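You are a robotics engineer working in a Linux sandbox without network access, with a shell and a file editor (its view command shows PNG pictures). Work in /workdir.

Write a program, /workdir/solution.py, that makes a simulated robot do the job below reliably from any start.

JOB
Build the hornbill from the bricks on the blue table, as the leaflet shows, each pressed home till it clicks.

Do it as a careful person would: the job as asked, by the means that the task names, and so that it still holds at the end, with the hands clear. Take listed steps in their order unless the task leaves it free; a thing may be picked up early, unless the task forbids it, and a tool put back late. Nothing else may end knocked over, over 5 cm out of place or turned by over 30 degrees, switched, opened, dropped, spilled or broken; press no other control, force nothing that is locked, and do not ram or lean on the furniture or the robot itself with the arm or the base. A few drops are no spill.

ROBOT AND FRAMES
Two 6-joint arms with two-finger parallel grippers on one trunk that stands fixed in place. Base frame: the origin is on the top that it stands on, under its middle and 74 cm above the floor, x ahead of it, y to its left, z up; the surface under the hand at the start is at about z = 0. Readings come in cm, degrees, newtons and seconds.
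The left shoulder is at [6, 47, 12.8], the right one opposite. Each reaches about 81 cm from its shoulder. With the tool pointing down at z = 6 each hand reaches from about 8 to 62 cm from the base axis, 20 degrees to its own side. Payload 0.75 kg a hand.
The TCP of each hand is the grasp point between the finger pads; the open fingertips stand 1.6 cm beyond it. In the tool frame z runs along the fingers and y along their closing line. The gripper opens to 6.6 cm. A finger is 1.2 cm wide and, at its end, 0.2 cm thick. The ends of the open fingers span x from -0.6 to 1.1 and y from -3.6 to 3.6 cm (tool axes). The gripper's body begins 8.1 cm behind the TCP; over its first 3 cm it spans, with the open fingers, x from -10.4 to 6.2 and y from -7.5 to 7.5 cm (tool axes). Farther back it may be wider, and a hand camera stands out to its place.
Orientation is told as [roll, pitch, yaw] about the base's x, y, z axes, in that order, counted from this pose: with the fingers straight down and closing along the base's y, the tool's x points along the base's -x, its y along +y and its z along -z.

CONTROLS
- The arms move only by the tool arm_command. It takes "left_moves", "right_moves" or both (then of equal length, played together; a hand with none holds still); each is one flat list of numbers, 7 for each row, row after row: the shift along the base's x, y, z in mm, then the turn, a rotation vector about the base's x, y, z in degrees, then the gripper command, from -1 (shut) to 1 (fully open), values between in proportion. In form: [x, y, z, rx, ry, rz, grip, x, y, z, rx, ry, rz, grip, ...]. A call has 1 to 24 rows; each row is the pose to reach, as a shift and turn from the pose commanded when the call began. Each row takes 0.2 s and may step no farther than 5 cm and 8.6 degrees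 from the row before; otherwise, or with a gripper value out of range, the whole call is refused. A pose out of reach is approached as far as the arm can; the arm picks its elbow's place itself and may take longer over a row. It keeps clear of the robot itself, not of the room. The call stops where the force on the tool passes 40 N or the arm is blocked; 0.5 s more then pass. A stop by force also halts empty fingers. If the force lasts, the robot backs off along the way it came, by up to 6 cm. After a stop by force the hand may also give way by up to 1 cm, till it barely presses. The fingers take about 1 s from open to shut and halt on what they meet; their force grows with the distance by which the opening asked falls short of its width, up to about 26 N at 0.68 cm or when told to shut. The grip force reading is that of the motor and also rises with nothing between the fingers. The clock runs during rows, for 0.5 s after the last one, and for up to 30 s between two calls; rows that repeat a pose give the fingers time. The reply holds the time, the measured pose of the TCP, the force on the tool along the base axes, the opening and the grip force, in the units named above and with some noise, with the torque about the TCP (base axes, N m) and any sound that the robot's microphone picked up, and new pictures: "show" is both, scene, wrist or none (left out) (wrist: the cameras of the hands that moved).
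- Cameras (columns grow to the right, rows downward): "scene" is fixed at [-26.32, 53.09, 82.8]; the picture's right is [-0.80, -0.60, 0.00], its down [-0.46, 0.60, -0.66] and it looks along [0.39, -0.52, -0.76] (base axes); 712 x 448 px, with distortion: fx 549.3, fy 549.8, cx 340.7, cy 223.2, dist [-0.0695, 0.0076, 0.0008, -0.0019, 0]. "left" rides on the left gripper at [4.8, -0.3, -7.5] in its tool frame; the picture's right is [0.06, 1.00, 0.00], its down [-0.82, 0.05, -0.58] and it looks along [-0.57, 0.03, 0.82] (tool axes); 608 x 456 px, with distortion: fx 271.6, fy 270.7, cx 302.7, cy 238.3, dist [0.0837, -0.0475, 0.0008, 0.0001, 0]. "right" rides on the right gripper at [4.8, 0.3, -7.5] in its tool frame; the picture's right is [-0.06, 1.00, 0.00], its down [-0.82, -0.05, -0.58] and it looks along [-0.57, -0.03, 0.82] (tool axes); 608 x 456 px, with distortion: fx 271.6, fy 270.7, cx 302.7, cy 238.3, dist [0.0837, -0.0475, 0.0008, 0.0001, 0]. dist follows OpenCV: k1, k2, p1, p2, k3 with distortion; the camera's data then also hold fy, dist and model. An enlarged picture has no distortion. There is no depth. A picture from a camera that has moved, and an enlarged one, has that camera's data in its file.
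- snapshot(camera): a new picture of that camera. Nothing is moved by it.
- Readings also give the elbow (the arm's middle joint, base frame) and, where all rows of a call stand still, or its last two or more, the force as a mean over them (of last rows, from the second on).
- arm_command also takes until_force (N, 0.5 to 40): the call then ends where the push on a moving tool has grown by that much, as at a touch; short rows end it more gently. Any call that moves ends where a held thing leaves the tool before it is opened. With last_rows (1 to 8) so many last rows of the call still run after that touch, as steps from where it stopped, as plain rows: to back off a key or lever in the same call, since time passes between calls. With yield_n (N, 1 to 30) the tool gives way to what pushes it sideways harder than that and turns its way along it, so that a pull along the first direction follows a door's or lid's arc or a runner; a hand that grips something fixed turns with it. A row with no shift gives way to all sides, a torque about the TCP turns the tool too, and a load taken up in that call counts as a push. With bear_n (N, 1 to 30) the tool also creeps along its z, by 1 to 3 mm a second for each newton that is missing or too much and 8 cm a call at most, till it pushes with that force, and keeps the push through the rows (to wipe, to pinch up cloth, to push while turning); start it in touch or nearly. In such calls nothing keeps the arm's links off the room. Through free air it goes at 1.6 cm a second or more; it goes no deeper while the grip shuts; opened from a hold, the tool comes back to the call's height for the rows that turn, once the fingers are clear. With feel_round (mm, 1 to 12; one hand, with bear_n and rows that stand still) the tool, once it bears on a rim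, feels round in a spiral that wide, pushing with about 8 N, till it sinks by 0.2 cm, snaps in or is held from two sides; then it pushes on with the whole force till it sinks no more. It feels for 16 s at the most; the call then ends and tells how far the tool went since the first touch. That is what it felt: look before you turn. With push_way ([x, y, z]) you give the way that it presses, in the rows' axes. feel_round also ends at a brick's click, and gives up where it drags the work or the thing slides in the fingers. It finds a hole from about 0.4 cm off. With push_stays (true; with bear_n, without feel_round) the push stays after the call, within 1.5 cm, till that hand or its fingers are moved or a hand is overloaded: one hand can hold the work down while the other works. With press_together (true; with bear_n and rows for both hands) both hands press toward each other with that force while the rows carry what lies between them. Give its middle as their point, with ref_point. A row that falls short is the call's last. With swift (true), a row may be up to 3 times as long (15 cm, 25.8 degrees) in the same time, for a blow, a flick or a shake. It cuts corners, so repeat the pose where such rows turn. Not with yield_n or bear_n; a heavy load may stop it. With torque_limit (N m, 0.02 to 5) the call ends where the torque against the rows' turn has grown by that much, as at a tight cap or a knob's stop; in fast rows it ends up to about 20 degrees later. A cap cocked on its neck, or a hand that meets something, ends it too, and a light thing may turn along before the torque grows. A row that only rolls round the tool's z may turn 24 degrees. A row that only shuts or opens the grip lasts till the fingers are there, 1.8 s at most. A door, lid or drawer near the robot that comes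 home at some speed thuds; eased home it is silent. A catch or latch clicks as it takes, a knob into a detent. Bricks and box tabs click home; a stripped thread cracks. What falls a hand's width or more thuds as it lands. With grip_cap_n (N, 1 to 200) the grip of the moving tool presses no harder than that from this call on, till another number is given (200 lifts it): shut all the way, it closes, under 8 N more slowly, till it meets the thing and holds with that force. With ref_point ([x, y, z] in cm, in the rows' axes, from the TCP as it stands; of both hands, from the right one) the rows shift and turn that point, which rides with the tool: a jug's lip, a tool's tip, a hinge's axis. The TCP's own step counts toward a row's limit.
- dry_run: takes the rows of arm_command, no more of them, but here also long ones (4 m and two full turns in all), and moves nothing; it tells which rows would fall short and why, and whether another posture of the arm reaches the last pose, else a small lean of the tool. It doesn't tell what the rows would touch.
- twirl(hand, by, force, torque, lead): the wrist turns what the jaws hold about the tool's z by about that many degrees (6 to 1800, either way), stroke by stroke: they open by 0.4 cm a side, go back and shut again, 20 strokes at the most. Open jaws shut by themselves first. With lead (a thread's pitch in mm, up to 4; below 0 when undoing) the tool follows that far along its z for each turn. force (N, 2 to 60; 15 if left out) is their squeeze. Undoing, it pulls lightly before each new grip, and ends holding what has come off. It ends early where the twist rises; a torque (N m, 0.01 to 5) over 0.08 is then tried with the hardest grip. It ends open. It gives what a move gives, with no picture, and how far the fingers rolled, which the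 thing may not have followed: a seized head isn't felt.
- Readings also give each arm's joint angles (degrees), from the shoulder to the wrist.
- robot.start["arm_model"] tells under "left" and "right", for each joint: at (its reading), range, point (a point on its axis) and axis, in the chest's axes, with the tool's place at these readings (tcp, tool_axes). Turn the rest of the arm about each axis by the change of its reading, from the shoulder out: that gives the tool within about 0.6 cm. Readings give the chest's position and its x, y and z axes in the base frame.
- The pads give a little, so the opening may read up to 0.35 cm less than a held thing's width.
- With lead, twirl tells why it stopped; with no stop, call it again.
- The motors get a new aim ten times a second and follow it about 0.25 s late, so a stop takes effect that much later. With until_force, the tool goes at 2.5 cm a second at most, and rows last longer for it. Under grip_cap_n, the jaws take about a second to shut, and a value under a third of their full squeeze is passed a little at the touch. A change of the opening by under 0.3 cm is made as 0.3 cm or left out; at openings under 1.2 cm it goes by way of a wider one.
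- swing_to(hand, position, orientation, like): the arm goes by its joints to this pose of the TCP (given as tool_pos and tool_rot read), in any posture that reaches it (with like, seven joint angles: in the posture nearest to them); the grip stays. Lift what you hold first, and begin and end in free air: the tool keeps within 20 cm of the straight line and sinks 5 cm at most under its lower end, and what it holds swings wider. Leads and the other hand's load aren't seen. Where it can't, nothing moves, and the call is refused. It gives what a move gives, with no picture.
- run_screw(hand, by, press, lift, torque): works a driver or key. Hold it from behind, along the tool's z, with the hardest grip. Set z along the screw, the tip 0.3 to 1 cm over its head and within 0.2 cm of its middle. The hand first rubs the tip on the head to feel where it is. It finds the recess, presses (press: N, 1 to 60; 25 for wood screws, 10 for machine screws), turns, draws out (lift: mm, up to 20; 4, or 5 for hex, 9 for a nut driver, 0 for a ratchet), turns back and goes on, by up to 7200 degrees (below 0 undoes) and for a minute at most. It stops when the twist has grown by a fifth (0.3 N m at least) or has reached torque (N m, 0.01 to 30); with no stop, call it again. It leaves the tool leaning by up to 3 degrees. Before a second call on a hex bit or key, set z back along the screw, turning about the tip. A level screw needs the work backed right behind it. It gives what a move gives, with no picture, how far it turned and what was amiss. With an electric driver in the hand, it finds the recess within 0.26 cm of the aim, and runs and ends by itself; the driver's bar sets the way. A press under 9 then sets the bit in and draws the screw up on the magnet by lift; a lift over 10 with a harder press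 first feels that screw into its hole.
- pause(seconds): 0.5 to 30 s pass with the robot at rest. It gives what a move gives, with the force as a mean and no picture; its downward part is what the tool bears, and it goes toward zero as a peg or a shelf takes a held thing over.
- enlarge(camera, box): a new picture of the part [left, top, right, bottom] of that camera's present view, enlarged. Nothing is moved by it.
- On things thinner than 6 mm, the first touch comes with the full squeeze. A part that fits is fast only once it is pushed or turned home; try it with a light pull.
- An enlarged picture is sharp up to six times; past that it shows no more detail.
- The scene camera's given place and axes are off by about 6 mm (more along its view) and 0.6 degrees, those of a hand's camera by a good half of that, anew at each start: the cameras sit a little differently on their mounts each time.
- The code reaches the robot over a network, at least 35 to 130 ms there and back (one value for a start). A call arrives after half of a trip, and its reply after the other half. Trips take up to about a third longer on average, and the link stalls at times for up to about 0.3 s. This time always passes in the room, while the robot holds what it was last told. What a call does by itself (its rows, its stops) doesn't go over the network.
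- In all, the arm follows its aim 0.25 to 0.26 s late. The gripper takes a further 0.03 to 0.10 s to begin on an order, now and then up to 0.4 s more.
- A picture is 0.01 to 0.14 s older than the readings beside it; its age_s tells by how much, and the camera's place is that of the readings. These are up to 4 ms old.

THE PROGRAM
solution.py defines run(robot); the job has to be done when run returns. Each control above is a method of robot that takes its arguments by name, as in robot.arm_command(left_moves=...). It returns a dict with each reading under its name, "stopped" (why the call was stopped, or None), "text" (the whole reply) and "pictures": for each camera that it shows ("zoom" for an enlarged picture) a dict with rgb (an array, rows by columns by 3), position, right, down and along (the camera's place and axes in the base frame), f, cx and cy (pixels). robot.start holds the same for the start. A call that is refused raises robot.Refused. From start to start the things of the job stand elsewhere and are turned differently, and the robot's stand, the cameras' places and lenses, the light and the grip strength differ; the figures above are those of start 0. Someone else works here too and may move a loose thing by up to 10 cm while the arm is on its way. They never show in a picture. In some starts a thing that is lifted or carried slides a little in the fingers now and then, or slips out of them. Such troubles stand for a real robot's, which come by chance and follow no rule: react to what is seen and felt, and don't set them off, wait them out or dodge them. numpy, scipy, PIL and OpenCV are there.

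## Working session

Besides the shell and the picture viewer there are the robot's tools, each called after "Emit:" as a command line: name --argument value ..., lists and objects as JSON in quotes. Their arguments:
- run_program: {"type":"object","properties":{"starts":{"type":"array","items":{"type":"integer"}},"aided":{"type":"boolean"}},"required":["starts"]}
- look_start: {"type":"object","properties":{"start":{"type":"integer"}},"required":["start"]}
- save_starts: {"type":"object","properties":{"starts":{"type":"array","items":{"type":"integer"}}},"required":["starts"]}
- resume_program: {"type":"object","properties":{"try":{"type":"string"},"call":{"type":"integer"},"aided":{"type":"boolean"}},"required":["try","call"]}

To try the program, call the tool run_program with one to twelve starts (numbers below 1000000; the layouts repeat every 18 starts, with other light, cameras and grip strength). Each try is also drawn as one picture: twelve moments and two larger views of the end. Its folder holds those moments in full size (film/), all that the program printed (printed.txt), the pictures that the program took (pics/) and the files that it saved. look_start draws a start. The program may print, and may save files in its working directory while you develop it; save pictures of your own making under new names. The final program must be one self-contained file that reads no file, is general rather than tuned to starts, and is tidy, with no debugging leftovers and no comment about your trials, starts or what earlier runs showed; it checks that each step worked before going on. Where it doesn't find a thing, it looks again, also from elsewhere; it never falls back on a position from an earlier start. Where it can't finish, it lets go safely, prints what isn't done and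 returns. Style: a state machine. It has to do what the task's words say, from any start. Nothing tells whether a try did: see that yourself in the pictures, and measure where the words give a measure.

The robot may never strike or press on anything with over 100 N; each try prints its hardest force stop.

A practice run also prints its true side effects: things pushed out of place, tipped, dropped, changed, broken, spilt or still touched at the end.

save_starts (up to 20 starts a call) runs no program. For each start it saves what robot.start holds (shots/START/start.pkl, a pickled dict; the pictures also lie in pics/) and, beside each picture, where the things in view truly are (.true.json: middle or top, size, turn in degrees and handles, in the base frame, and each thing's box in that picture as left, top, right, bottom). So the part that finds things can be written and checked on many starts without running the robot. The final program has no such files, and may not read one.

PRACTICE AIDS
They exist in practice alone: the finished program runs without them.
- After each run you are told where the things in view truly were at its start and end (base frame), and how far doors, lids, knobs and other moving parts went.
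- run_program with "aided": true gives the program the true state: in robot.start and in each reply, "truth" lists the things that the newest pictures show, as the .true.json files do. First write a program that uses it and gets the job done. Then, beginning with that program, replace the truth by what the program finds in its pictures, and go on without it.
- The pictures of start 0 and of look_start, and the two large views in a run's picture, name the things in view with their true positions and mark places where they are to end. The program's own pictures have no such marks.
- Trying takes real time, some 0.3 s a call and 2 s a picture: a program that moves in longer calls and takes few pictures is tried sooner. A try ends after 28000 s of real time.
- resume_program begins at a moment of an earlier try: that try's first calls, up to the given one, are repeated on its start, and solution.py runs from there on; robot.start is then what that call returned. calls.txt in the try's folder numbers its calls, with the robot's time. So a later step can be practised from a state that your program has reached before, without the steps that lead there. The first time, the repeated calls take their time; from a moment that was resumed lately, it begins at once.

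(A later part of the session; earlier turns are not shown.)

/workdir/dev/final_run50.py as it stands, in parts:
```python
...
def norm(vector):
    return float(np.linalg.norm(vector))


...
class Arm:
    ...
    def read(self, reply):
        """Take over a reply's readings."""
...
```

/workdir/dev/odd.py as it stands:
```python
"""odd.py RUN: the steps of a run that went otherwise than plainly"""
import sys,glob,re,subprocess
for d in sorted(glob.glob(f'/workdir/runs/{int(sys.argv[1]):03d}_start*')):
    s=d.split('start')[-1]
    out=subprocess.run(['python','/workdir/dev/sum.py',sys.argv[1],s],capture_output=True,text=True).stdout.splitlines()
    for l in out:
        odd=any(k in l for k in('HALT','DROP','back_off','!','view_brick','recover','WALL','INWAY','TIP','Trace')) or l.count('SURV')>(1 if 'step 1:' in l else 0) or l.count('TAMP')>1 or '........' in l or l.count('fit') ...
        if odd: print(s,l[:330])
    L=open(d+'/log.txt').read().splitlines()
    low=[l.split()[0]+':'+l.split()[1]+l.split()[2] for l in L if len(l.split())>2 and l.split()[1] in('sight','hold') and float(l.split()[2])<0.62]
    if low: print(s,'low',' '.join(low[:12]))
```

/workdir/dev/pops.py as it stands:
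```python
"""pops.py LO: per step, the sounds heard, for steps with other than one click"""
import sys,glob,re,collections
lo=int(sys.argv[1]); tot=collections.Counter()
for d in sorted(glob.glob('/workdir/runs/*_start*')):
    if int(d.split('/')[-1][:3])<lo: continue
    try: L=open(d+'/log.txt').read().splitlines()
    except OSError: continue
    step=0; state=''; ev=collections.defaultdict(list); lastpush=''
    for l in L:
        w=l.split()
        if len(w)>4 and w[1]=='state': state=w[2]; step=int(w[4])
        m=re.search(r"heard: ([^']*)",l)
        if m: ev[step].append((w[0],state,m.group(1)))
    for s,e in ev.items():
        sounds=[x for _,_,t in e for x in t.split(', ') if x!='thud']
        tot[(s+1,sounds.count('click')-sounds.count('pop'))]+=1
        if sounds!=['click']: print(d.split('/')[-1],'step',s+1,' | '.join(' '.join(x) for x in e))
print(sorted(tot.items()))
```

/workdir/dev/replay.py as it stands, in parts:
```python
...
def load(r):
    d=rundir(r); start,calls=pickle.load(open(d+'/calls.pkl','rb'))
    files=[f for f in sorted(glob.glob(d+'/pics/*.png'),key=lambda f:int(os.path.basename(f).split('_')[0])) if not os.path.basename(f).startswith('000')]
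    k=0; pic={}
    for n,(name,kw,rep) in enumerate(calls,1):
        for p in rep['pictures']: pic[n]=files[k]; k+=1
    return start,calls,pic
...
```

Emit:
run_program --starts '[212,213,214,215,216,217,218,219,220,221,222,223]' --aided false

```text
start 212: the program ran to its end; ended at 785 s after 533 calls; force stops 0; side effects: none; picture: runs/052_start212/film.png
truly, at the start (base frame, cm): green base plate middle [38.3, 12.4, 0.5], turned -166.0 degrees; brown two-by-four brick middle [10.4, -23.8, 1.2], turned 89.0 degrees; white two-by-two sloped brick middle [24.1, -7.7, 1.2], turned -70.0 degrees; white two-by-three brick middle [27.7, -28.2, 1.2], turned -25.0 degrees; black two-by-two sloped brick middle [31.6, 43.8, 1.2], turned 113.0 degrees; black two-by-two brick middle [40.3, 23.8, 1.2], turned -99.0 degrees; black two-by-two sloped brick middle [15.7, 21.0, 1.2], turned -43.0 degrees; black two-by-two brick middle [16.7, -7.7, 1.2], turned 163.0 degrees; yellow two-by-three sloped brick middle [27.7, -20.1, 1.2], turned -47.0 degrees; red two-by-two sloped brick middle [16.1, 14.0, 1.2], turned 112.0 degrees; leaflet middle [60.0, 6.3, 13.3], turned -95.0 degrees
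truly, at the end (base frame, cm): green base plate middle [36.5, 14.2, 0.5], turned -169.0 degrees; brown two-by-four brick middle [36.5, 14.2, 1.8], turned 11.0 degrees; white two-by-two sloped brick middle [31.8, 13.3, 1.8], turned -169.0 degrees; white two-by-three brick middle [37.2, 14.4, 3.7], turned -169.0 degrees; black two-by-two sloped brick middle [34.9, 13.9, 5.7], turned -169.0 degrees; black two-by-two brick middle [38.0, 14.5, 5.7], turned -169.0 degrees; black two-by-two sloped brick middle [33.3, 13.6, 3.7], turned -169.0 degrees; black two-by-two brick middle [36.5, 14.2, 7.6], turned 101.0 degrees; yellow two-by-three sloped brick middle [40.4, 15.0, 7.6], turned 11.0 degrees; red two-by-two sloped brick middle [38.0, 14.5, 9.5], turned -169.0 degrees
The hornbill is built.
real 1551 cpu 91 strokes 42 halts 0

start 213: the program ran to its end; ended at 873 s after 611 calls; force stops 0; side effects: none; picture: runs/052_start213/film.png
truly, at the start (base frame, cm): green base plate middle [31.3, 0.2, 0.5], turned -100.0 degrees; brown two-by-four brick middle [35.6, -42.8, 1.2], turned -118.0 degrees; white two-by-two sloped brick middle [21.1, 4.2, 1.2], turned -114.0 degrees; white two-by-three brick middle [26.9, -39.9, 1.2], turned 175.0 degrees; black two-by-two sloped brick middle [23.6, 22.2, 1.2], turned -107.0 degrees; black two-by-two brick middle [14.7, 9.7, 1.2], turned -98.0 degrees; black two-by-two sloped brick middle [25.8, 13.5, 1.2], turned -167.0 degrees; black two-by-two brick middle [21.8, -16.5, 1.2], turned -32.0 degrees; yellow two-by-three sloped brick middle [16.3, -10.1, 1.2], turned 156.0 degrees; red two-by-two sloped brick middle [41.7, 10.3, 1.2], turned -140.0 degrees; leaflet middle [53.1, -19.8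, 13.3], turned -97.0 degrees
truly, at the end (base frame, cm): green base plate middle [28.3, 8.9, 0.5], turned -99.0 degrees; white two-by-two sloped brick middle [27.6, 4.2, 1.8], turned -99.0 degrees; black two-by-two sloped brick middle [27.8, 5.8, 3.7], turned -99.0 degrees; black two-by-two sloped brick middle [28.1, 7.4, 5.7], turned -99.0 degrees; black two-by-two brick middle [28.3, 8.9, 7.6], turned 81.0 degrees; yellow two-by-three sloped brick middle [28.9, 12.9, 7.6], turned 81.0 degrees; red two-by-two sloped brick middle [28.5, 10.5, 9.5], turned -99.0 degrees
The hornbill is built.
real 1803 cpu 122 strokes 65 halts 0

start 214: the program ran to its end; ended at 763 s after 547 calls; force stops 0; side effects: none; picture: runs/052_start214/film.png
truly, at the start (base frame, cm): green base plate middle [14.6, -9.8, 0.5], turned 116.0 degrees; brown two-by-four brick middle [24.7, -29.9, 1.2], turned -22.0 degrees; white two-by-two sloped brick middle [8.5, 3.1, 1.2], turned 82.0 degrees; white two-by-three brick middle [2.3, -31.6, 1.2], turned -86.0 degrees; black two-by-two sloped brick middle [1.6, 20.2, 1.2], turned 104.0 degrees; black two-by-two brick middle [13.3, 27.3, 1.2], turned 128.0 degrees; black two-by-two sloped brick middle [27.1, 3.0, 1.2], turned -117.0 degrees; black two-by-two brick middle [27.5, -6.5, 1.2], turned 170.0 degrees; yellow two-by-three sloped brick middle [0.7, -24.6, 1.2], turned 126.0 degrees; red two-by-two sloped brick middle [5.1, 28.6, 1.2], turned -144.0 degrees; leaflet middle [48.0, -8.9, 13.3], turned -103.0 degrees
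truly, at the end (base frame, cm): green base plate middle [13.8, -14.6, 0.5], turned 120.0 degrees; brown two-by-four brick middle [13.8, -14.6, 1.8], turned -60.0 degrees; white two-by-two sloped brick middle [16.2, -18.8, 1.8], turned -60.0 degrees; white two-by-three brick middle [13.4, -13.9, 3.7], turned -60.0 degrees; black two-by-two sloped brick middle [14.6, -16.0, 5.7], turned -60.0 degrees; black two-by-two brick middle [13.8, -14.6, 7.6], turned 30.0 degrees; black two-by-two sloped brick middle [15.4, -17.4, 3.7], turned -60.0 degrees; black two-by-two brick middle [13.0, -13.2, 5.7], turned -150.0 degrees; yellow two-by-three sloped brick middle [11.8, -11.1, 7.6], turned 120.0 degrees; red two-by-two sloped brick middle [13.0, -13.2, 9.5], turned -60.0 degrees
The hornbill is built.
real 1592 cpu 105 strokes 43 halts 0

start 215: the program ran to its end; ended at 1025 s after 717 calls; force stops 0; side effects: none; picture: runs/052_start215/film.png
truly, at the start (base frame, cm): green base plate middle [30.5, -4.0, 0.5], turned -45.0 degrees; brown two-by-four brick middle [18.4, -33.0, 1.2], turned -101.0 degrees; white two-by-two sloped brick middle [7.6, 3.9, 1.2], turned -104.0 degrees; white two-by-three brick middle [29.9, -19.1, 1.2], turned 11.0 degrees; black two-by-two sloped brick middle [29.7, 16.3, 1.2], turned -173.0 degrees; black two-by-two brick middle [11.1, 30.9, 1.2], turned -47.0 degrees; black two-by-two sloped brick middle [3.7, 9.5, 1.2], turned -66.0 degrees; black two-by-two brick middle [24.5, -33.0, 1.2], turned -138.0 degrees; red two-by-two sloped brick middle [19.4, 7.2, 1.2], turned 97.0 degrees; leaflet middle [53.8, -6.5, 13.3], turned -95.0 degrees
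truly, at the end (base frame, cm): green base plate middle [27.9, -7.1, 0.5], turned -42.0 degrees; brown two-by-four brick middle [27.9, -7.1, 1.8], turned -42.0 degrees; white two-by-two sloped brick middle [31.5, -10.4, 1.8], turned -42.0 degrees; black two-by-two sloped brick middle [30.3, -9.3, 3.7], turned -42.0 degrees; black two-by-two brick middle [27.9, -7.1, 7.6], turned -42.0 degrees; yellow two-by-three sloped brick middle [25.0, -4.4, 7.6], turned 138.0 degrees; red two-by-two sloped brick middle [26.7, -6.1, 9.5], turned -42.0 degrees
The hornbill is built.
real 2004 cpu 146 strokes 47 halts 0

start 216: the program ran to its end; ended at 928 s after 632 calls; force stops 3, the hardest at 42 N; side effects: none; picture: runs/052_start216/film.png
truly, at the start (base frame, cm): green base plate middle [28.7, -2.1, 0.5], turned -145.0 degrees; brown two-by-four brick middle [38.6, -30.2, 1.2], turned -21.0 degrees; white two-by-two sloped brick middle [1.9, -10.5, 1.2], turned -38.0 degrees; white two-by-three brick middle [12.4, -9.3, 1.2], turned -148.0 degrees; black two-by-two sloped brick middle [9.3, 9.8, 1.2], turned -13.0 degrees; black two-by-two sloped brick middle [20.7, 30.6, 1.2], turned 0.0 degrees; black two-by-two brick middle [22.6, -25.5, 1.2], turned 52.0 degrees; yellow two-by-three sloped brick middle [28.3, 13.9, 1.2], turned -34.0 degrees; red two-by-two sloped brick middle [17.3, 1.5, 1.2], turned -65.0 degrees; leaflet middle [55.6, -4.7, 13.3], turned -90.0 degrees
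truly, at the end (base frame, cm): green base plate middle [27.7, -2.6, 0.5], turned -147.0 degrees; white two-by-two sloped brick middle [23.7, -5.2, 1.8], turned -147.0 degrees; black two-by-two sloped brick middle [26.4, -3.5, 5.7], turned -147.0 degrees; black two-by-two brick middle [27.7, -2.6, 7.6], turned -57.0 degrees; black two-by-two sloped brick middle [25.0, -4.4, 3.7], turned -147.0 degrees; black two-by-two brick middle [29.0, -1.7, 5.7], turned 33.0 degrees; yellow two-by-three sloped brick middle [31.0, -0.4, 7.6], turned 33.0 degrees; red two-by-two sloped brick middle [29.0, -1.7, 9.5], turned -147.0 degrees
The hornbill is built.
real 1820 cpu 170 strokes 42 halts 0

start 217: the program ran to its end; ended at 818 s after 516 calls; force stops 0; side effects: none; picture: runs/052_start217/film.png
truly, at the start (base frame, cm): green base plate middle [13.9, 6.8, 0.5], turned 102.0 degrees; brown two-by-four brick middle [22.2, 23.3, 1.2], turned -127.0 degrees; white two-by-two sloped brick middle [11.4, -31.8, 1.2], turned -163.0 degrees; white two-by-three brick middle [9.4, 18.9, 1.2], turned 134.0 degrees; black two-by-two sloped brick middle [33.9, -1.9, 1.2], turned -149.0 degrees; black two-by-two brick middle [16.8, -26.3, 1.2], turned 176.0 degrees; black two-by-two sloped brick middle [11.7, -20.7, 1.2], turned 11.0 degrees; yellow two-by-three sloped brick middle [14.1, 31.4, 1.2], turned -25.0 degrees; red two-by-two sloped brick middle [6.7, -11.5, 1.2], turned 49.0 degrees
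truly, at the end (base frame, cm): green base plate middle [12.9, 6.5, 0.5], turned 103.0 degrees; brown two-by-four brick middle [12.9, 6.5, 1.8], turned 103.0 degrees; white two-by-two sloped brick middle [14.0, 1.8, 1.8], turned -77.0 degrees; white two-by-three brick middle [12.7, 7.3, 3.7], turned -77.0 degrees; black two-by-two sloped brick middle [13.2, 5.0, 5.7], turned -77.0 degrees; black two-by-two brick middle [12.5, 8.1, 5.7], turned -77.0 degrees; black two-by-two sloped brick middle [13.6, 3.4, 3.7], turned -77.0 degrees; black two-by-two brick middle [12.8, 6.5, 7.6], turned 104.0 degrees; yellow two-by-three sloped brick middle [11.9, 10.4, 7.6], turned 103.0 degrees; red two-by-two sloped brick middle [12.5, 8.1, 9.5], turned -77.0 degrees
The hornbill is built.
real 1578 cpu 93 strokes 42 halts 0

start 218: the program ran to its end; ended at 766 s after 489 calls; force stops 3, the hardest at 43 N; side effects: none; picture: runs/052_start218/film.png
truly, at the start (base frame, cm): green base plate middle [16.0, 3.5, 0.5], turned -17.0 degrees; brown two-by-four brick middle [36.9, -30.4, 1.2], turned 65.0 degrees; white two-by-two sloped brick middle [28.5, 4.2, 1.2], turned 105.0 degrees; white two-by-three brick middle [4.4, -11.1, 1.2], turned 144.0 degrees; black two-by-two sloped brick middle [27.3, 18.8, 1.2], turned 77.0 degrees; black two-by-two brick middle [33.1, 13.9, 1.2], turned -66.0 degrees; black two-by-two sloped brick middle [27.4, -4.6, 1.2], turned 38.0 degrees; black two-by-two brick middle [34.5, -10.5, 1.2], turned -108.0 degrees; yellow two-by-three sloped brick middle [18.7, -21.2, 1.2], turned 89.0 degrees; red two-by-two sloped brick middle [9.3, 19.7, 1.2], turned 140.0 degrees; leaflet middle [53.6, -14.6, 13.3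], turned -91.0 degrees
truly, at the end (base frame, cm): green base plate middle [15.2, 3.0, 0.5], turned -18.0 degrees; brown two-by-four brick middle [15.2, 3.0, 1.8], turned -18.0 degrees; white two-by-two sloped brick middle [19.7, 1.5, 1.8], turned -19.0 degrees; white two-by-three brick middle [14.4, 3.3, 3.7], turned -18.0 degrees; black two-by-two sloped brick middle [16.7, 2.5, 5.7], turned -18.0 degrees; black two-by-two brick middle [15.1, 3.0, 7.6], turned -108.0 degrees; black two-by-two sloped brick middle [18.2, 2.0, 3.7], turned -18.0 degrees; black two-by-two brick middle [13.6, 3.5, 5.7], turned -18.0 degrees; yellow two-by-three sloped brick middle [11.3, 4.2, 7.6], turned 162.0 degrees; red two-by-two sloped brick middle [13.6, 3.5, 9.5], turned -18.0 degrees
The hornbill is built.
real 1556 cpu 109 strokes 50 halts 0

start 219: the program ran to its end; ended at 778 s after 557 calls; force stops 0; side effects: none; picture: runs/052_start219/film.png
truly, at the start (base frame, cm): green base plate middle [19.3, 4.5, 0.5], turned 37.0 degrees; brown two-by-four brick middle [14.0, -22.7, 1.2], turned -155.0 degrees; white two-by-two sloped brick middle [8.4, -6.8, 1.2], turned -141.0 degrees; white two-by-three brick middle [24.7, -7.7, 1.2], turned 99.0 degrees; black two-by-two sloped brick middle [4.9, 34.1, 1.2], turned 54.0 degrees; black two-by-two brick middle [7.1, 9.4, 1.2], turned 59.0 degrees; black two-by-two sloped brick middle [34.1, 16.4, 1.2], turned -147.0 degrees; black two-by-two brick middle [3.5, -27.0, 1.2], turned 142.0 degrees; yellow two-by-three sloped brick middle [18.6, -32.3, 1.2], turned 48.0 degrees; red two-by-two sloped brick middle [-1.8, 11.7, 1.2], turned 72.0 degrees; leaflet middle [45.8, -10.6, 13.3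], turned -86.0 degrees
truly, at the end (base frame, cm): green base plate middle [18.2, 6.6, 0.5], turned 37.0 degrees; brown two-by-four brick middle [18.2, 6.6, 1.8], turned 37.0 degrees; white two-by-two sloped brick middle [14.4, 3.7, 1.8], turned -143.0 degrees; white two-by-three brick middle [18.9, 7.1, 3.7], turned 37.0 degrees; black two-by-two sloped brick middle [17.0, 5.7, 5.7], turned -143.0 degrees; black two-by-two brick middle [18.2, 6.6, 7.6], turned -143.0 degrees; black two-by-two sloped brick middle [15.7, 4.7, 3.7], turned -143.0 degrees; black two-by-two brick middle [19.5, 7.6, 5.7], turned 127.0 degrees; yellow two-by-three sloped brick middle [21.4, 9.1, 7.6], turned 37.0 degrees; red two-by-two sloped brick middle [19.5, 7.6, 9.5], turned -143.0 degrees
The hornbill is built.
real 1611 cpu 126 strokes 44 halts 0

start 220: the program ran to its end; ended at 833 s after 593 calls; force stops 0; side effects: none; picture: runs/052_start220/film.png
truly, at the start (base frame, cm): green base plate middle [22.9, -11.5, 0.5], turned -110.0 degrees; brown two-by-four brick middle [33.6, -15.6, 1.2], turned 72.0 degrees; white two-by-two sloped brick middle [29.8, 1.0, 1.2], turned -139.0 degrees; white two-by-three brick middle [27.7, -40.0, 1.2], turned 31.0 degrees; black two-by-two sloped brick middle [19.0, 11.2, 1.2], turned 5.0 degrees; black two-by-two brick middle [22.1, 2.0, 1.2], turned 145.0 degrees; black two-by-two sloped brick middle [30.4, 12.0, 1.2], turned -51.0 degrees; black two-by-two brick middle [21.6, -33.0, 1.2], turned -25.0 degrees; yellow two-by-three sloped brick middle [5.1, -11.1, 1.2], turned 15.0 degrees; red two-by-two sloped brick middle [8.0, 26.3, 1.2], turned 12.0 degrees; leaflet middle [50.2, -4.7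, 13.3], turned -90.0 degrees
truly, at the end (base frame, cm): green base plate middle [21.0, -14.5, 0.5], turned -110.0 degrees; brown two-by-four brick middle [21.0, -14.5, 1.8], turned 70.0 degrees; white two-by-two sloped brick middle [19.4, -19.0, 1.8], turned -110.0 degrees; white two-by-three brick middle [21.3, -13.8, 3.7], turned 70.0 degrees; black two-by-two sloped brick middle [19.9, -17.5, 3.7], turned -110.0 degrees; black two-by-two brick middle [21.6, -13.0, 5.7], turned 160.0 degrees; black two-by-two sloped brick middle [20.5, -16.0, 5.7], turned -110.0 degrees; black two-by-two brick middle [21.0, -14.5, 7.6], turned -20.0 degrees; yellow two-by-three sloped brick middle [22.4, -10.8, 7.6], turned 70.0 degrees; red two-by-two sloped brick middle [21.6, -13.0, 9.5], turned -110.0 degrees
The hornbill is built.
real 1729 cpu 128 strokes 59 halts 0

start 221: the program ran to its end; ended at 745 s after 522 calls; force stops 0; side effects: none; picture: runs/052_start221/film.png
truly, at the start (base frame, cm): green base plate middle [21.8, 6.4, 0.5], turned -114.0 degrees; brown two-by-four brick middle [14.9, -12.9, 1.2], turned 94.0 degrees; white two-by-two sloped brick middle [22.7, 27.1, 1.2], turned -150.0 degrees; white two-by-three brick middle [22.9, -12.0, 1.2], turned 101.0 degrees; black two-by-two sloped brick middle [19.1, 36.3, 1.2], turned -96.0 degrees; black two-by-two brick middle [9.9, 19.3, 1.2], turned 33.0 degrees; black two-by-two sloped brick middle [34.1, 22.0, 1.2], turned -171.0 degrees; black two-by-two brick middle [-0.7, -10.0, 1.2], turned -118.0 degrees; yellow two-by-three sloped brick middle [33.6, -26.0, 1.2], turned -117.0 degrees; red two-by-two sloped brick middle [9.5, 24.9, 1.2], turned 96.0 degrees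; leaflet middle [53.6, 2.6, 13.3], turned -86.0 degrees
truly, at the end (base frame, cm): green base plate middle [20.5, 9.7, 0.5], turned -117.0 degrees; white two-by-two sloped brick middle [18.3, 5.4, 1.8], turned -117.0 degrees; black two-by-two sloped brick middle [19.7, 8.3, 5.7], turned -117.0 degrees; black two-by-two sloped brick middle [19.0, 6.8, 3.7], turned -117.0 degrees; black two-by-two brick middle [20.5, 9.7, 7.6], turned 63.0 degrees; yellow two-by-three sloped brick middle [22.3, 13.3, 7.6], turned 63.0 degrees; red two-by-two sloped brick middle [21.2, 11.1, 9.5], turned -117.0 degrees
The hornbill is built.
real 1455 cpu 79 strokes 47 halts 0

start 222: the program ran to its end; ended at 682 s after 470 calls; force stops 0; side effects: none; picture: runs/052_start222/film.png
truly, at the start (base frame, cm): green base plate middle [29.8, -4.7, 0.5], turned -10.0 degrees; brown two-by-four brick middle [22.2, -36.5, 1.2], turned 127.0 degrees; white two-by-two sloped brick middle [34.4, -16.2, 1.2], turned 95.0 degrees; white two-by-three brick middle [26.3, -21.0, 1.2], turned -166.0 degrees; black two-by-two sloped brick middle [27.8, 26.4, 1.2], turned 126.0 degrees; black two-by-two brick middle [24.4, 7.9, 1.2], turned -43.0 degrees; black two-by-two sloped brick middle [15.6, -6.8, 1.2], turned 20.0 degrees; black two-by-two brick middle [17.9, 2.3, 1.2], turned 107.0 degrees; yellow two-by-three sloped brick middle [13.7, -26.9, 1.2], turned -11.0 degrees; red two-by-two sloped brick middle [8.6, -10.8, 1.2], turned -117.0 degrees; leaflet middle [53.6, -11.5, 13.3], turned -99.0 degrees
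truly, at the end (base frame, cm): green base plate middle [27.9, -7.6, 0.5], turned -6.0 degrees; brown two-by-four brick middle [27.9, -7.6, 1.8], turned 174.0 degrees; white two-by-two sloped brick middle [32.6, -8.1, 1.8], turned -6.0 degrees; white two-by-three brick middle [27.1, -7.5, 3.7], turned -6.0 degrees; black two-by-two sloped brick middle [29.5, -7.8, 5.7], turned -6.0 degrees; black two-by-two brick middle [27.9, -7.6, 7.6], turned -96.0 degrees; black two-by-two sloped brick middle [31.0, -8.0, 3.7], turned -6.0 degrees; black two-by-two brick middle [26.3, -7.4, 5.7], turned -96.0 degrees; yellow two-by-three sloped brick middle [23.9, -7.2, 7.6], turned 174.0 degrees; red two-by-two sloped brick middle [26.3, -7.4, 9.5], turned -6.0 degrees
The hornbill is built.
real 1369 cpu 99 strokes 40 halts 0

start 223: the program ran to its end; ended at 849 s after 593 calls; force stops 0; side effects: none; picture: runs/052_start223/film.png
truly, at the start (base frame, cm): green base plate middle [17.3, -11.1, 0.5], turned -125.0 degrees; brown two-by-four brick middle [34.5, -17.2, 1.2], turned -148.0 degrees; white two-by-two sloped brick middle [39.4, 5.8, 1.2], turned 105.0 degrees; white two-by-three brick middle [29.3, -5.6, 1.2], turned 16.0 degrees; black two-by-two sloped brick middle [35.4, 29.0, 1.2], turned -127.0 degrees; black two-by-two brick middle [35.7, 11.3, 1.2], turned 169.0 degrees; black two-by-two sloped brick middle [17.9, 2.7, 1.2], turned 85.0 degrees; black two-by-two brick middle [34.7, -26.0, 1.2], turned 156.0 degrees; yellow two-by-three sloped brick middle [3.1, -19.7, 1.2], turned 138.0 degrees; red two-by-two sloped brick middle [32.8, 16.8, 1.2], turned 159.0 degrees; leaflet middle [61.9, 5.3, 13.3], turned -88.0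 degrees
truly, at the end (base frame, cm): green base plate middle [17.1, -13.2, 0.5], turned -124.0 degrees; brown two-by-four brick middle [17.1, -13.2, 1.8], turned -124.0 degrees; white two-by-two sloped brick middle [14.4, -17.2, 1.8], turned -124.0 degrees; white two-by-three brick middle [17.6, -12.5, 3.7], turned 56.0 degrees; black two-by-two sloped brick middle [16.2, -14.5, 5.7], turned -124.0 degrees; black two-by-two brick middle [17.1, -13.2, 7.6], turned -34.0 degrees; black two-by-two sloped brick middle [15.3, -15.8, 3.7], turned -124.0 degrees; black two-by-two brick middle [18.0, -11.9, 5.7], turned 146.0 degrees; yellow two-by-three sloped brick middle [19.4, -9.9, 7.6], turned 56.0 degrees; red two-by-two sloped brick middle [18.0, -11.9, 9.5], turned -124.0 degrees
The hornbill is built.
real 1715 cpu 131 strokes 46 halts 0
```

```bash
cd /workdir && diff -r src src_v50 | head -40; python dev/odd.py 52; python dev/pops.py 52; grep -H -E "WAY|TIGHT|NEARER" runs/052*/log.txt | grep -v INWAY; python dev/sum.py 52 213
```

```text
diff -r src/e_plan.py src_v50/e_plan.py
12d11
< CLEAR_BEARING = 68        # up to which a hand passes the robot's pole however it is turned
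280,282c279,281
<         def moved(stance, height, least=0, most=99, swing=180):
<             bearing, distance = np.clip(stance[0], -swing, swing), np.clip(stance[1], least, most)
<             return arm.within_reach(np.r_[bearing, distance, max(stance[2], height), stance[3:]], SPARE_REACH)
---
>         def moved(stance, height, least=0, most=99):
>             stance = np.r_[stance[0], np.clip(stance[1], least, most), max(stance[2], height), stance[3:]]
>             return arm.within_reach(stance, SPARE_REACH)
285,289c284,287
<         detours = sorted(product((CARRY_HEIGHT, 9, 13, 18, 24, 30), (99, 44, 36, 28, 21)),
<                          key=lambda hr: 1.5 * hr[0] + max(0, a[1] - hr[1]) + max(0, b[1] - hr[1]))
<         for swing, (height, radius) in product((180, CLEAR_BEARING), detours):
<             ways.append([moved(a, min(height, 13)), moved(a, height, 21, radius, swing),
<                          moved(b, height, 21, radius, swing), moved(b, min(height, 13))])
---
>         for height, radius in sorted(((h, r) for h in (CARRY_HEIGHT, 9, 13, 18, 24, 30) for r in (99, 44, 36, 28, 21)),
>                                      key=lambda hr: 1.5 * hr[0] + max(0, a[1] - hr[1]) + max(0, b[1] - hr[1])):
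>             ways.append([moved(a, min(height, 13)), moved(a, height, 21, radius),
>                          moved(b, height, 21, radius), moved(b, min(height, 13))])
301d298
<                 note("WAY", [id(each) for each in ways].index(id(via)), lack) if [id(each) for each in ways].index(id(via)) > 29 else 0  # dev
307d303
<                 note("TIGHT", _)  # dev
212 [422] step 8: <yel2x3s/R 4.80> app gr PUT@439 <yel2x3s/L 1.26> app gr fit..... pr. ! pop@482 H0.80/0.31 NOCLICK TAMP@484 click30 H0.81/-0.67
213 [318] step 6: <bla2x2s/L 1.47> app gr fit................. back_off. PUT@369 vm app gr fit........ pr. H0.79/-0.23 NOCLICK TAMP@418 click30 H0.78/-0.66
215 [176] step 2: <whi2x2s/L 6.53> app <whi2x2s/R 5.24> app <whi2x2s/L 7.97> app gr PUT@213 <whi2x2s/R 0.80> app gr fit... pr click15. H0.83/0.10 TAMP@257 click30 H0.80/0.26
215 [502] step 7: <bla2x2b/L 4.80> app gr PUT@520 <bla2x2b/R 0.80> app gr fit. back_off PUT@552 vm app gr fit... pr. H0.80/1.06 NOCLICK TAMP@591 click30 H0.80/-0.81
215 [600] step 8: <yel2x3s/R 1.33> app gr fit... pr click15 ! pop@624. H0.79/-0.02 NOCLICK TAMP@628 click30 H0.79/-0.33
216 [330] step 4: <bla2x2s/L 2.78> vm app gr fit...... pr ! pop@369. H0.87/-0.12 NOCLICK TAMP@373 H0.86/-0.27 NOCLICK TAMP@385 H0.88/-0.50 NOCLICK TAMP@397 H0.87/-0.26 NOCLICK
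216 low 248:sight0.04
217 low 118:hold0.58
218 [0] step 1: prep SURV@7 <bro2x4b/R 0.50> vm app gr fit.......... pr click25. H0.78/-0.31 TAMP@76 click30 H0.80/-0.30
218 [363] step 8: <yel2x3s/R 0.82> vm app gr fit.... pr click10 ! pop@397. H0.79/0.06 NOCLICK TAMP@401 click30 H0.78/-0.07
218 [410] step 9: <red2x2s/L 0.80> vm app gr fit.... pr ! pop@446. H0.82/-0.19 NOCLICK TAMP@450 H0.80/-0.62 NOCLICK TAMP@462 H0.80/-0.61 NOCLICK TAMP@474 H0.80/-0.48 NOCLICK
218 low 103:sight0.03 393:hold0.61 395:hold0.60 398:hold0.60
219 [287] step 6: view_brick <bla2x2s/L 7.25> gr PUT@328 vm app gr fit..... pr. H0.85/0.41 NOCLICK TAMP@376 click30 H0.85/-0.88
220 [148] step 3: <whi2x3b/R 0.50> app gr app gr fit......... pr. H0.86/0.27 TAMP@201 click30 H0.88/0.06
220 [321] step 6: <bla2x2s/L 4.80> app gr PUT@340 <bla2x2s/R 0.86> app gr fit... back_off. PUT@375 vm app gr fit.... pr. H0.84/-0.16 NOCLICK TAMP@418 click30 H0.90/-0.51
220 [427] step 7: <bla2x2b/R 0.50> app gr fit........ pr click20. H0.85/-0.18 TAMP@467 click30 H0.83/-0.73
220 low 156:sight0.08
223 [99] step 2: <whi2x2s/R 6.31> app SURV@107 app gr PUT@135 app gr fit...... pr. H0.79/0.58 NOCLICK TAMP@177 click30 H0.83/0.18
223 [311] step 6: <bla2x2s/L 5.46> app SURV@322 app gr PUT@347 <bla2x2s/R 2.04> app gr fit...... pr. H0.78/-0.35 NOCLICK TAMP@399 click30 H0.83/-0.91
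223 low 256:hold0.59 322:sight0.09 420:sight0.27
052_start212 step 8 480 press click | 482 release pop | 489 tamp click
052_start215 step 8 623 press click | 624 press pop | 632 tamp click
052_start216 step 4 369 press pop | 378 tamp click
052_start218 step 8 396 press click | 397 press pop | 405 tamp click
052_start218 step 9 446 press pop | 455 tamp click
[((1, 1), 12), ((2, 1), 12), ((3, 1), 12), ((4, 0), 1), ((4, 1), 11), ((5, 1), 12), ((6, 1), 12), ((7, 1), 12), ((8, 1), 12), ((9, 0), 1), ((9, 1), 11)]
runs/052_start213/log.txt:  82   NEARER 1.95
runs/052_start214/log.txt: 186 TIGHT 0.40
runs/052_start218/log.txt: 165 WAY 30 0.15
runs/052_start218/log.txt: 387 WAY 33 0.00
runs/052_start219/log.txt: 392 TIGHT 0.36
runs/052_start220/log.txt: 483 TIGHT 0.28
[0] step 1: prep SURV@6 <bro2x4b/R 1.11> vm app gr fit....... pr click25. H0.84/-0.23 TAMP@86 click30 H0.84/-0.19
[95] step 2: <whi2x2s/L 1.49> vm app gr fit... pr click15. H0.79/0.50 TAMP@133 click30 H0.83/0.29
[142] step 3: <whi2x3b/R 4.80> app gr PUT@158 <whi2x3b/L 0.80> app gr fit... pr. H0.83/0.43 NOCLICK TAMP@202 click30 H0.84/0.09
[211] step 4: <bla2x2s/L 0.50> app gr PUT@225 app gr fit... pr. H0.84/-0.77 NOCLICK TAMP@265 click30 H0.84/-1.00
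[274] step 5: <bla2x2b/L 0.50> app gr fit..... pr. H0.86/0.24 NOCLICK TAMP@309 click30 H0.89/-0.09
[318] step 6: <bla2x2s/L 1.47> app gr fit................. back_off. PUT@369 vm app gr fit........ pr. H0.79/-0.23 NOCLICK TAMP@418 click30 H0.78/-0.66
[427] step 7: <bla2x2b/R 4.80> app gr PUT@444 <bla2x2b/L 0.80> app gr fit... pr. H0.83/-0.12 NOCLICK TAMP@486 click30 H0.83/-0.25
[495] step 8: <yel2x3s/R 4.80> app gr PUT@516 <yel2x3s/L 1.85> app gr fit... pr click10. H0.80/0.62 TAMP@560 click30 H0.80/1.07
[569] step 9: <red2x2s/L 0.66> app gr fit... pr. H0.83/0.33 NOCLICK TAMP@599 click30 H0.87/-0.43
[608] step 10:
```

View /workdir/runs/052_start213/film.png

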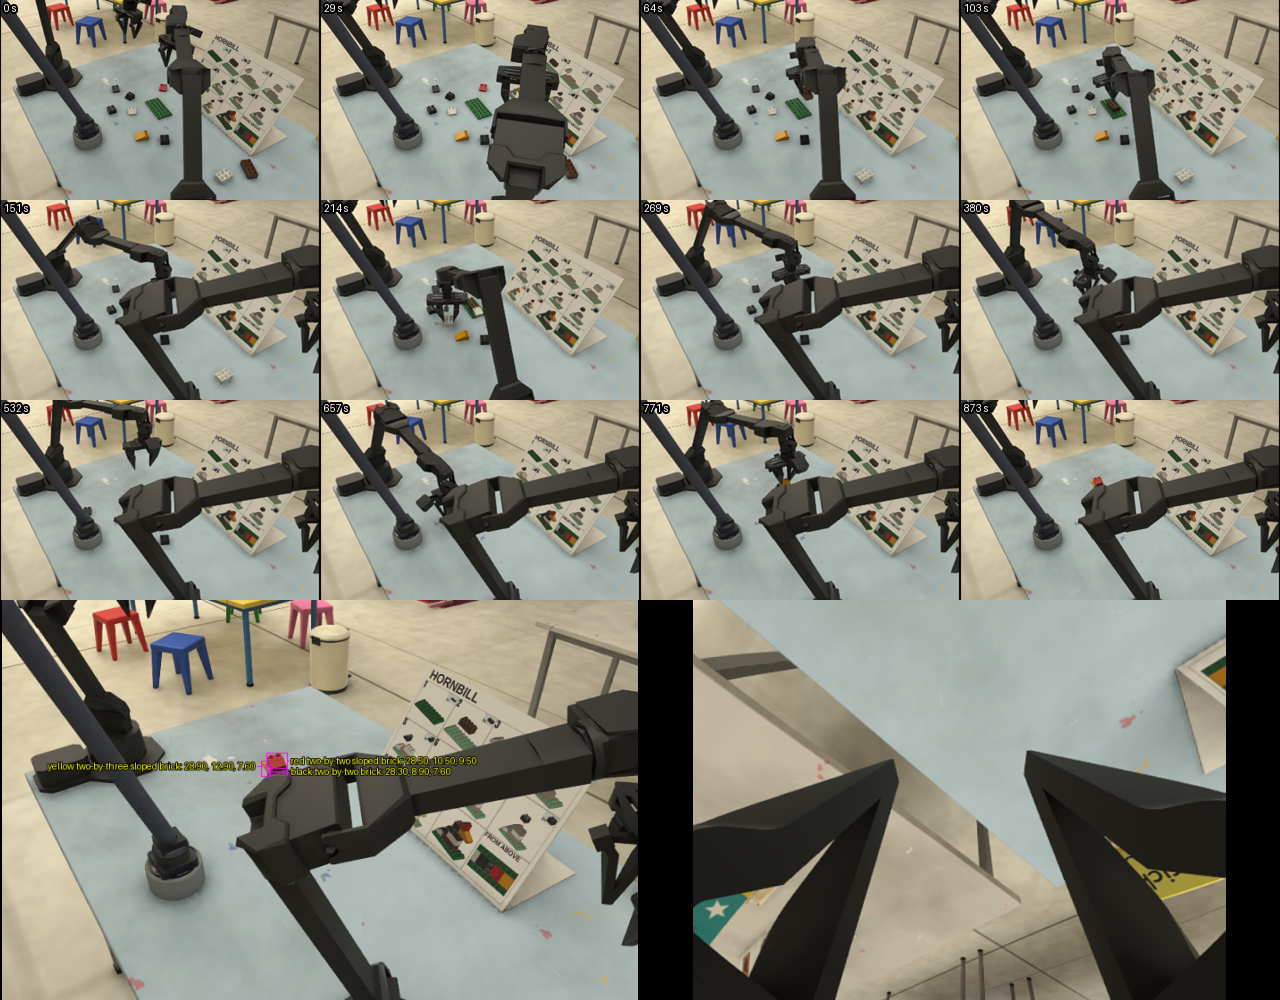

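```bash
cd /workdir && cat > dev/drift.py <<'EOF'
"""drift.py RUN START: the plate's shifts as the close pictures show them, by step"""
import sys,glob,re,collections,numpy as np
np.set_printoptions(precision=2,suppress=True)
for d in sorted(glob.glob(f'/workdir/runs/{int(sys.argv[1]):03d}_start'+(sys.argv[2] if len(sys.argv)>2 else '*'))):
    state='';step=0;tot=collections.defaultdict(lambda:np.zeros(2));n=collections.Counter();first=True
    for l in open(d+'/log.txt'):
        w=l.split()
        if len(w)>4 and w[1]=='state':
            first=w[2]=='fit_on' and state=='deliver'; state,step=w[2],int(w[4])+1
        if len(w)>2 and w[1]=='sight' and state in('fit_on','press','inspect','back_off') and float(w[2])>0.5:
            if first: first=False; continue
            v=np.array(re.search(r'\[(.*?)\]',l).group(1).split(),float); tot[step]+=v[:2]; n[step]+=1
    print(d[-3:],' '.join(f'{s}:{n[s]}{tot[s].round(1)}' for s in tot),'sum',np.linalg.norm(sum(tot.values())).round(1))
EOF
python dev/drift.py 52; awk '$1>=336 && $1<=372' runs/052_start213/log.txt | grep -E "MISS|sight|state" | cut -c1-150
```

```text
212 1:6[-0.3  0.3] 2:7[0.  0.2] 3:5[-0.3 -0. ] 4:5[ 0.1 -0.5] 5:5[-0.4  0.3] 6:5[0.2 0.2] 7:6[-0.4  0.3] 8:7[-0.5  0.4] 9:5[-0.1  0.3] sum 2.3
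213 1:9[-0.6 -0.5] 2:5[-0.   0.6] 3:5[-0.1  0. ] 4:5[-0.1  0.6] 5:7[-0.1  0.6] 6:27[-0.8  4.9] 7:5[-0.2  0.4] 8:5[-0.1  0.2] 9:5[-0.3  0.3] sum 7.5
214 1:8[-0.1 -0.7] 2:5[-0.1 -0.5] 3:5[-0.  -0.3] 4:5[-0.1 -0.5] 5:5[-0.1 -0.5] 6:5[-0.2 -0.4] 7:9[ 0.1 -0.8] 8:5[-0.1 -0.6] 9:5[ 0.  -0.5] sum 4.9
215 1:6[-0.1 -0.2] 2:5[-0.3 -0.3] 3:5[-0.3 -0.5] 4:5[-0.2 -0.3] 5:5[-0.2 -0.6] 6:11[-0.6  0.2] 7:5[-0.4 -0.5] 8:5[-0.3 -0.3] 9:8[-0.3 -0.3] sum 4.0
216 1:5[-0.1 -0.4] 2:5[-0.2 -0.3] 3:6[-0.2 -0.6] 4:10[0.4 0.7] 5:6[-0.3 -0.4] 6:5[-0.2  0.3] 7:5[-0.1  0.3] 8:5[-0.2  0.4] 9:6[-0.2 -0.5] sum 1.2
217 1:5[-0.1  0.3] 2:5[ 0.1 -0.2] 3:5[-0.6  0.2] 4:6[-0.  -0.1] 5:9[-0.1 -0.5] 6:5[ 0.  -0.2] 7:5[ 0.  -0.3] 8:6[-0.   0.3] 9:5[0.  0.4] sum 0.8
218 1:12[-0.1 -0.3] 2:5[-0.3  0.5] 3:5[-0.1 -0.4] 4:5[-0.1 -0.7] 5:9[ 0.  -0.2] 6:6[-0.2  0.5] 7:5[-0.2  0.3] 8:6[ 0.4 -0.6] 9:8[-0.2  0.6] sum 0.8
219 1:7[-0.1 -0.3] 2:6[-0.  -0.3] 3:5[-0.  -0.2] 4:5[0.1 0.6] 5:7[-0.3  0.2] 6:7[-0.4  1.4] 7:6[0.2 0.1] 8:5[-0.1  0.3] 9:5[-0.   0.2] sum 2.3
220 1:6[-0.1 -0.3] 2:5[-0.3 -0.4] 3:11[-0.3 -0.6] 4:6[-0.1 -0.1] 5:7[-0.2 -0.4] 6:9[-0.1  0.2] 7:10[-0.2 -0.4] 8:8[-0.4 -0.9] 9:5[-0.1 -0. ] sum 3.5
221 1:9[-0.2 -0.6] 2:7[-0.2  0.8] 3:7[-0.1  0.3] 4:6[-0.2  0.7] 5:6[0.  0.4] 6:5[-0.1  0.5] 7:5[-0.1  0.4] 8:6[-0.1  0.3] 9:5[-0.1  0.2] sum 3.2
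222 1:5[-0.1 -0.2] 2:5[-0.3 -0.4] 3:5[-0.1 -0.3] 4:9[-0.7 -0.5] 5:5[-0.2 -0.4] 6:5[-0.3 -0.2] 7:5[-0.2 -0.3] 8:5[-0.  -0.2] 9:5[-0.1 -0.3] sum 3.4
223 1:5[ 0.  -0.3] 2:8[-0.1 -0.2] 3:6[-0.2 -0.4] 4:6[ 0.  -0.4] 5:7[-0.1 -0.4] 6:8[0.3 0.3] 7:5[-0.2 -0.2] 8:5[-0.1 -0.2] 9:5[-0.  -0.1] sum 1.9
 337   sight 0.77 [-0.08 0.03 -0.04 -0.14 -0.05 -0.08]
 337   MISS [2.95 3.82 6.26] [0.41 0.54 0.43] F [3.90 -6.60 0.00] lag [3.43 2.54 -2.96]
 339   sight 0.82 [0.01 0.03 0.01 -0.04 -0.06 -0.02]
 339   MISS [0.53 0.94 4.42] [-0.67 -2.05 -0.43] F [1.50 -3.80 8.50] lag [1.21 -0.47 2.04]
 341   sight 0.82 [0.03 0.19 -0.01 0.06 -0.01 0.22]
 341   MISS [0.87 0.93 5.32] [-0.54 -1.04 -0.21] F [3.50 -4.50 8.70] lag [1.22 0.25 2.72]
 343   sight 0.81 [0.02 0.13 0.03 0.10 -0.01 0.44]
 343   MISS [1.93 -1.24 4.53] [0.91 0.52 -0.23] F [-0.80 0.70 9.10] lag [-1.85 -1.19 3.20]
 345   sight 0.81 [-0.14 0.11 -0.01 -0.06 -0.00 -0.69]
 345   MISS [0.94 0.77 5.23] [-0.69 -1.19 0.18] F [0.20 -0.40 8.10] lag [-0.76 -0.15 2.82]
 347   sight 0.78 [-0.01 0.35 -0.02 0.13 0.10 0.66]
 347   MISS [2.66 2.19 4.95] [1.91 2.16 0.02] F [-1.70 2.10 10.50] lag [0.68 -0.89 3.42]
 349   sight 0.82 [-0.06 -0.05 -0.01 -0.22 -0.01 -0.18]
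 349   MISS [1.47 -0.22 4.08] [0.37 -0.43 0.14] F [0.80 -4.90 13.70] lag [-1.43 -2.13 2.06]
 351   sight 0.80 [-0.02 0.37 0.01 0.06 0.06 0.17]
 351   MISS [4.87 -1.69 3.94] [0.08 -0.18 -0.64] F [-1.70 0.60 12.00] lag [-3.01 -1.17 2.19]
 353   sight 0.81 [-0.01 0.26 0.05 -0.11 -0.17 0.08]
 353   MISS [0.60 3.44 4.44] [-0.74 -1.94 -0.06] F [0.70 -2.70 11.50] lag [3.23 1.16 2.34]
 355   sight 0.82 [-0.06 0.44 0.01 0.14 0.11 0.65]
 355   MISS [2.72 0.61 4.03] [0.55 1.84 -0.20] F [-1.70 -0.70 14.00] lag [-0.81 0.33 2.58]
 357   sight 0.83 [-0.02 -0.01 -0.04 -0.13 -0.02 -0.22]
 357   MISS [1.15 -2.78 4.36] [-0.33 -0.96 -0.50] F [-3.20 0.90 12.80] lag [-3.12 -0.81 1.71]
 359   sight 0.82 [0.06 0.37 0.02 0.11 -0.00 0.04]
 359   MISS [2.31 0.52 3.90] [0.30 1.08 0.76] F [-1.40 -0.80 13.70] lag [0.20 0.28 2.37]
 361   sight 0.83 [0.03 0.33 -0.03 -0.12 -0.04 0.28]
 361   MISS [1.66 1.60 4.13] [-0.15 0.05 0.12] F [-0.70 -2.70 13.40] lag [1.40 0.76 1.78]
 363   sight 0.83 [-0.03 0.30 0.02 0.06 -0.05 0.02]
 363   MISS [1.19 1.06 4.28] [-0.67 -0.56 -0.38] F [0.10 -0.20 13.80] lag [0.67 1.06 2.35]
 365   sight 0.83 [-0.04 0.32 0.01 -0.02 -0.02 -0.06]
 365   MISS [1.69 1.90 4.24] [0.56 0.30 0.23] F [-3.30 3.80 12.50] lag [0.66 0.63 2.70]
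 367   sight 0.81 [0.01 0.02 -0.01 -0.03 0.05 0.16]
 367   MISS [0.90 -1.13 4.48] [-1.33 -1.97 -0.92] F [-4.40 4.90 12.60] lag [-0.42 -0.64 1.75]
 367 state back_off left 5
 369   sight 0.78 [-0.12 0.57 0.03 -0.04 0.18 -0.28]
 369   MISS [-0.37 0.46 29.64] [-0.65 1.88 0.19] F [-0.10 -0.50 -2.50] lag [0.02 5.89 -9.39]
 369 state put_down left 5
```

```bash
cd /workdir && cat > dev/x/tamps.py <<'EOF'
import glob,re,collections,numpy as np
cnt=collections.Counter(); H=[]
for d in sorted(glob.glob('/workdir/runs/*_start*')):
    if int(d.split('/')[-1][:3])<33: continue
    try: L=open(d+'/log.txt').read().splitlines()
    except OSError: continue
    k=0; state=''; last=None; step=0; push=0; heard=[]
    for i,l in enumerate(L):
        w=l.split()
        if len(w)>4 and w[1]=='state':
            if state=='tamp': cnt[(k,tuple(heard))]+=1; (k>1 and heard) and print(d[-12:],w[0],'tamp no',k,heard)
            if int(w[4])!=step and last is not None: H.append((last,d[-12:],step+1)); last=None
            state,step=w[2],int(w[4]); heard=[]
            if state in('release','choose'): k=0
            if state=='tamp': k+=1
        m=re.search(r"heard: ([^']*)",l)
        if m:
            heard+=m.group(1).split(', ')
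            if state=='tamp':
                nxt=[x.split() for x in L[i+1:i+2]][0]; cnt['at',nxt[2] if nxt[1]=='push' else 'other']+=1
        if len(w)>2 and w[1]=='HOME': last=float(re.search(r'\[(.*?)\]',l).group(1).split()[2])
for k,v in sorted(cnt.items(),key=str): print(k,v)
H.sort(); print(len(H),H[:3],H[-8:])
EOF
python dev/x/tamps.py
```

```text
037_start132 342 tamp no 3 ['click']
('at', '30') 529
('at', '35') 3
('at', 'other') 2
(1, ('click', 'pop', 'click')) 3
(1, ('click',)) 527
(1, ('pop', 'click')) 2
(1, ()) 582
(2, ()) 14
(3, ('click',)) 1
(3, ()) 13
1109 [(-1.65, '042_start156', 6), (-1.23, '043_start133', 4), (-1.2, 's/033_start7', 7)] [(0.71, '047_start180', 2), (0.72, '037_start134', 8), (0.76, '044_start167', 8), (0.77, '036_start136', 2), (0.77, '047_start181', 2), (0.8, '034_start113', 8), (1.07, '052_start213', 8), (23.14, 's/033_start4', 5)]
```

```bash
cd /workdir && show(){ echo "== $1"; awk -v a=$2 -v b=$3 '$1>=a && $1<=b' runs/$1/log.txt | grep -E "push|>>|MISS|HOME|state" | cut -c1-130; }; show 037_start132 300 350;  python dev/sum.py 33 4 | sed -n 5,6p | cut -c1-400; grep HOME runs/033_start4/log.txt | sed -n 8,14p
```

```text
== 037_start132
 300   MISS [-3.41 -3.02 41.65] [3.18 -0.12 0.75] F [1.70 6.80 -0.70] lag [2.70 2.45 1.72]
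 304 state dropped right 4
 306 state view_model right 4
 309 state view_seat right 4
 310 state tamp right 4
 315   push 30 [0.50 2.00 29.70] 0.27 
 316   push 35 [-1.00 -2.10 30.30] 0.27 
 317   push 38 [-0.90 -2.10 35.40] 0.27 
 318    >> ['stopped in row 3 (right hand): the force on the tool passed its limit at 41 N (the readings are from after the stop);
 321 state inspect right 4
 322   HOME 0.88 [-0.61 1.05 3.64] [-0.33 -0.54 -0.78] False
 322 state tamp right 4
 327   push 30 [-0.40 0.50 28.50] 0.29 
 328   push 35 [0.40 -1.20 33.00] 0.29 
 329   push 38 [-1.30 -2.10 38.00] 0.29 
 330    >> ['stopped in row 3 (right hand): the force on the tool passed its limit at 41 N (the readings are from after the stop);
 333 state inspect right 4
 334   HOME 0.90 [-0.04 1.38 3.61] [-0.66 -0.36 2.16] False
 334 state tamp right 4
 339    >> ['heard: click']
 339   push 30 [-0.50 -0.70 26.70] -0.01 click
 342 state inspect right 4
 343   HOME 0.89 [-0.06 0.05 -0.17] [-0.05 -0.25 -0.02] True
 343 state choose right 5
 347 state approach left 5
 350 state choose left 5
[252] step 5: <bla2x2b/R 0.50> app gr fit. HALT@274(fake slip: the held thing left the tool) DROP@274 app gr fit. PUT@308 vm app gr fit.. HALT@341(row 5 (right hand): the force on the tool passed its limit a) REC@341 fit... PUT@350 app gr fit. PUT@375 vm app gr fit. PUT@406 vm app gr fit... HALT@440(row 6 (right hand): the force on the tool passed its limit a) REC@440 H0.31/23.14 H0.34/23.14 TAMP@
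[458] step 6: <bla2x2s/L 4.80> app gr PUT@475 <bla2x2s/R 1.24> vm app gr fit HALT@518(fake slip: the held thing left the tool) DROP@518 app gr fit.. PUT@544 vm app gr fit. PUT@574 vm app gr fit. PUT@606 vm app gr fit.. PUT@637 vm app gr fit. PUT@667 vm app gr fit. PUT@705 vm app gr fit. PUT@737
 252   HOME 0.93 [-0.27 -0.10 -0.63] [-0.05 0.25 0.01] True
 445   HOME 0.31 [0.66 -4.31 23.14] [0.64 -0.41 0.21] True
 447   HOME 0.34 [0.66 -4.31 23.14] [0.64 -0.41 0.21] True
 456   HOME 0.27 [0.66 -4.31 23.14] [0.64 -0.41 0.21] True
 458   HOME 0.25 [0.66 -4.31 23.14] [0.64 -0.41 0.21] True
```

```bash
cd /workdir && python - <<'EOF'
import pickle,glob,collections
c=collections.Counter()
for d in sorted(glob.glob('runs/0[45]*/calls.pkl')):
    st,calls=pickle.load(open(d,'rb'))
    for n,k,r in calls:
        if r.get('heard'): c[n,str(r['heard'])]+=1
        elif 'click' in r.get('text','') or 'pop' in r.get('text',''): c[n,'text']+=1
print(c)
EOF
grep -n "clicks\|Arm(" src/*.py dev/*.py dev/x/go*.py | grep -v final_run50
```

```text
Counter({('arm_command', 'click'): 680, ('arm_command', 'pop'): 20, ('arm_command', 'thud'): 5, ('arm_command', 'pop, click'): 3, ('arm_command', 'click, pop, click'): 1})
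src/c_arm.py:47:        self.clicks = 0                    # heard during its moves, less the pops of bricks that came loose again
src/c_arm.py:63:        self.clicks += sounds.count("click") - sounds.count("pop")
src/f_job.py:44:        self.arms = [Arm(robot, side) for side in ("left", "right")]
src/f_job.py:67:            arm.clicks = 0
src/f_job.py:155:        return sum(arm.clicks for arm in self.arms) > 0
dev/e8.py:3:    arms={s:Arm(robot,s) for s in('left','right')}; out={'start':robot.start,'zoom':[]}
dev/e9.py:3:    a=Arm(robot,'right'); b=Arm(robot,'left')
```

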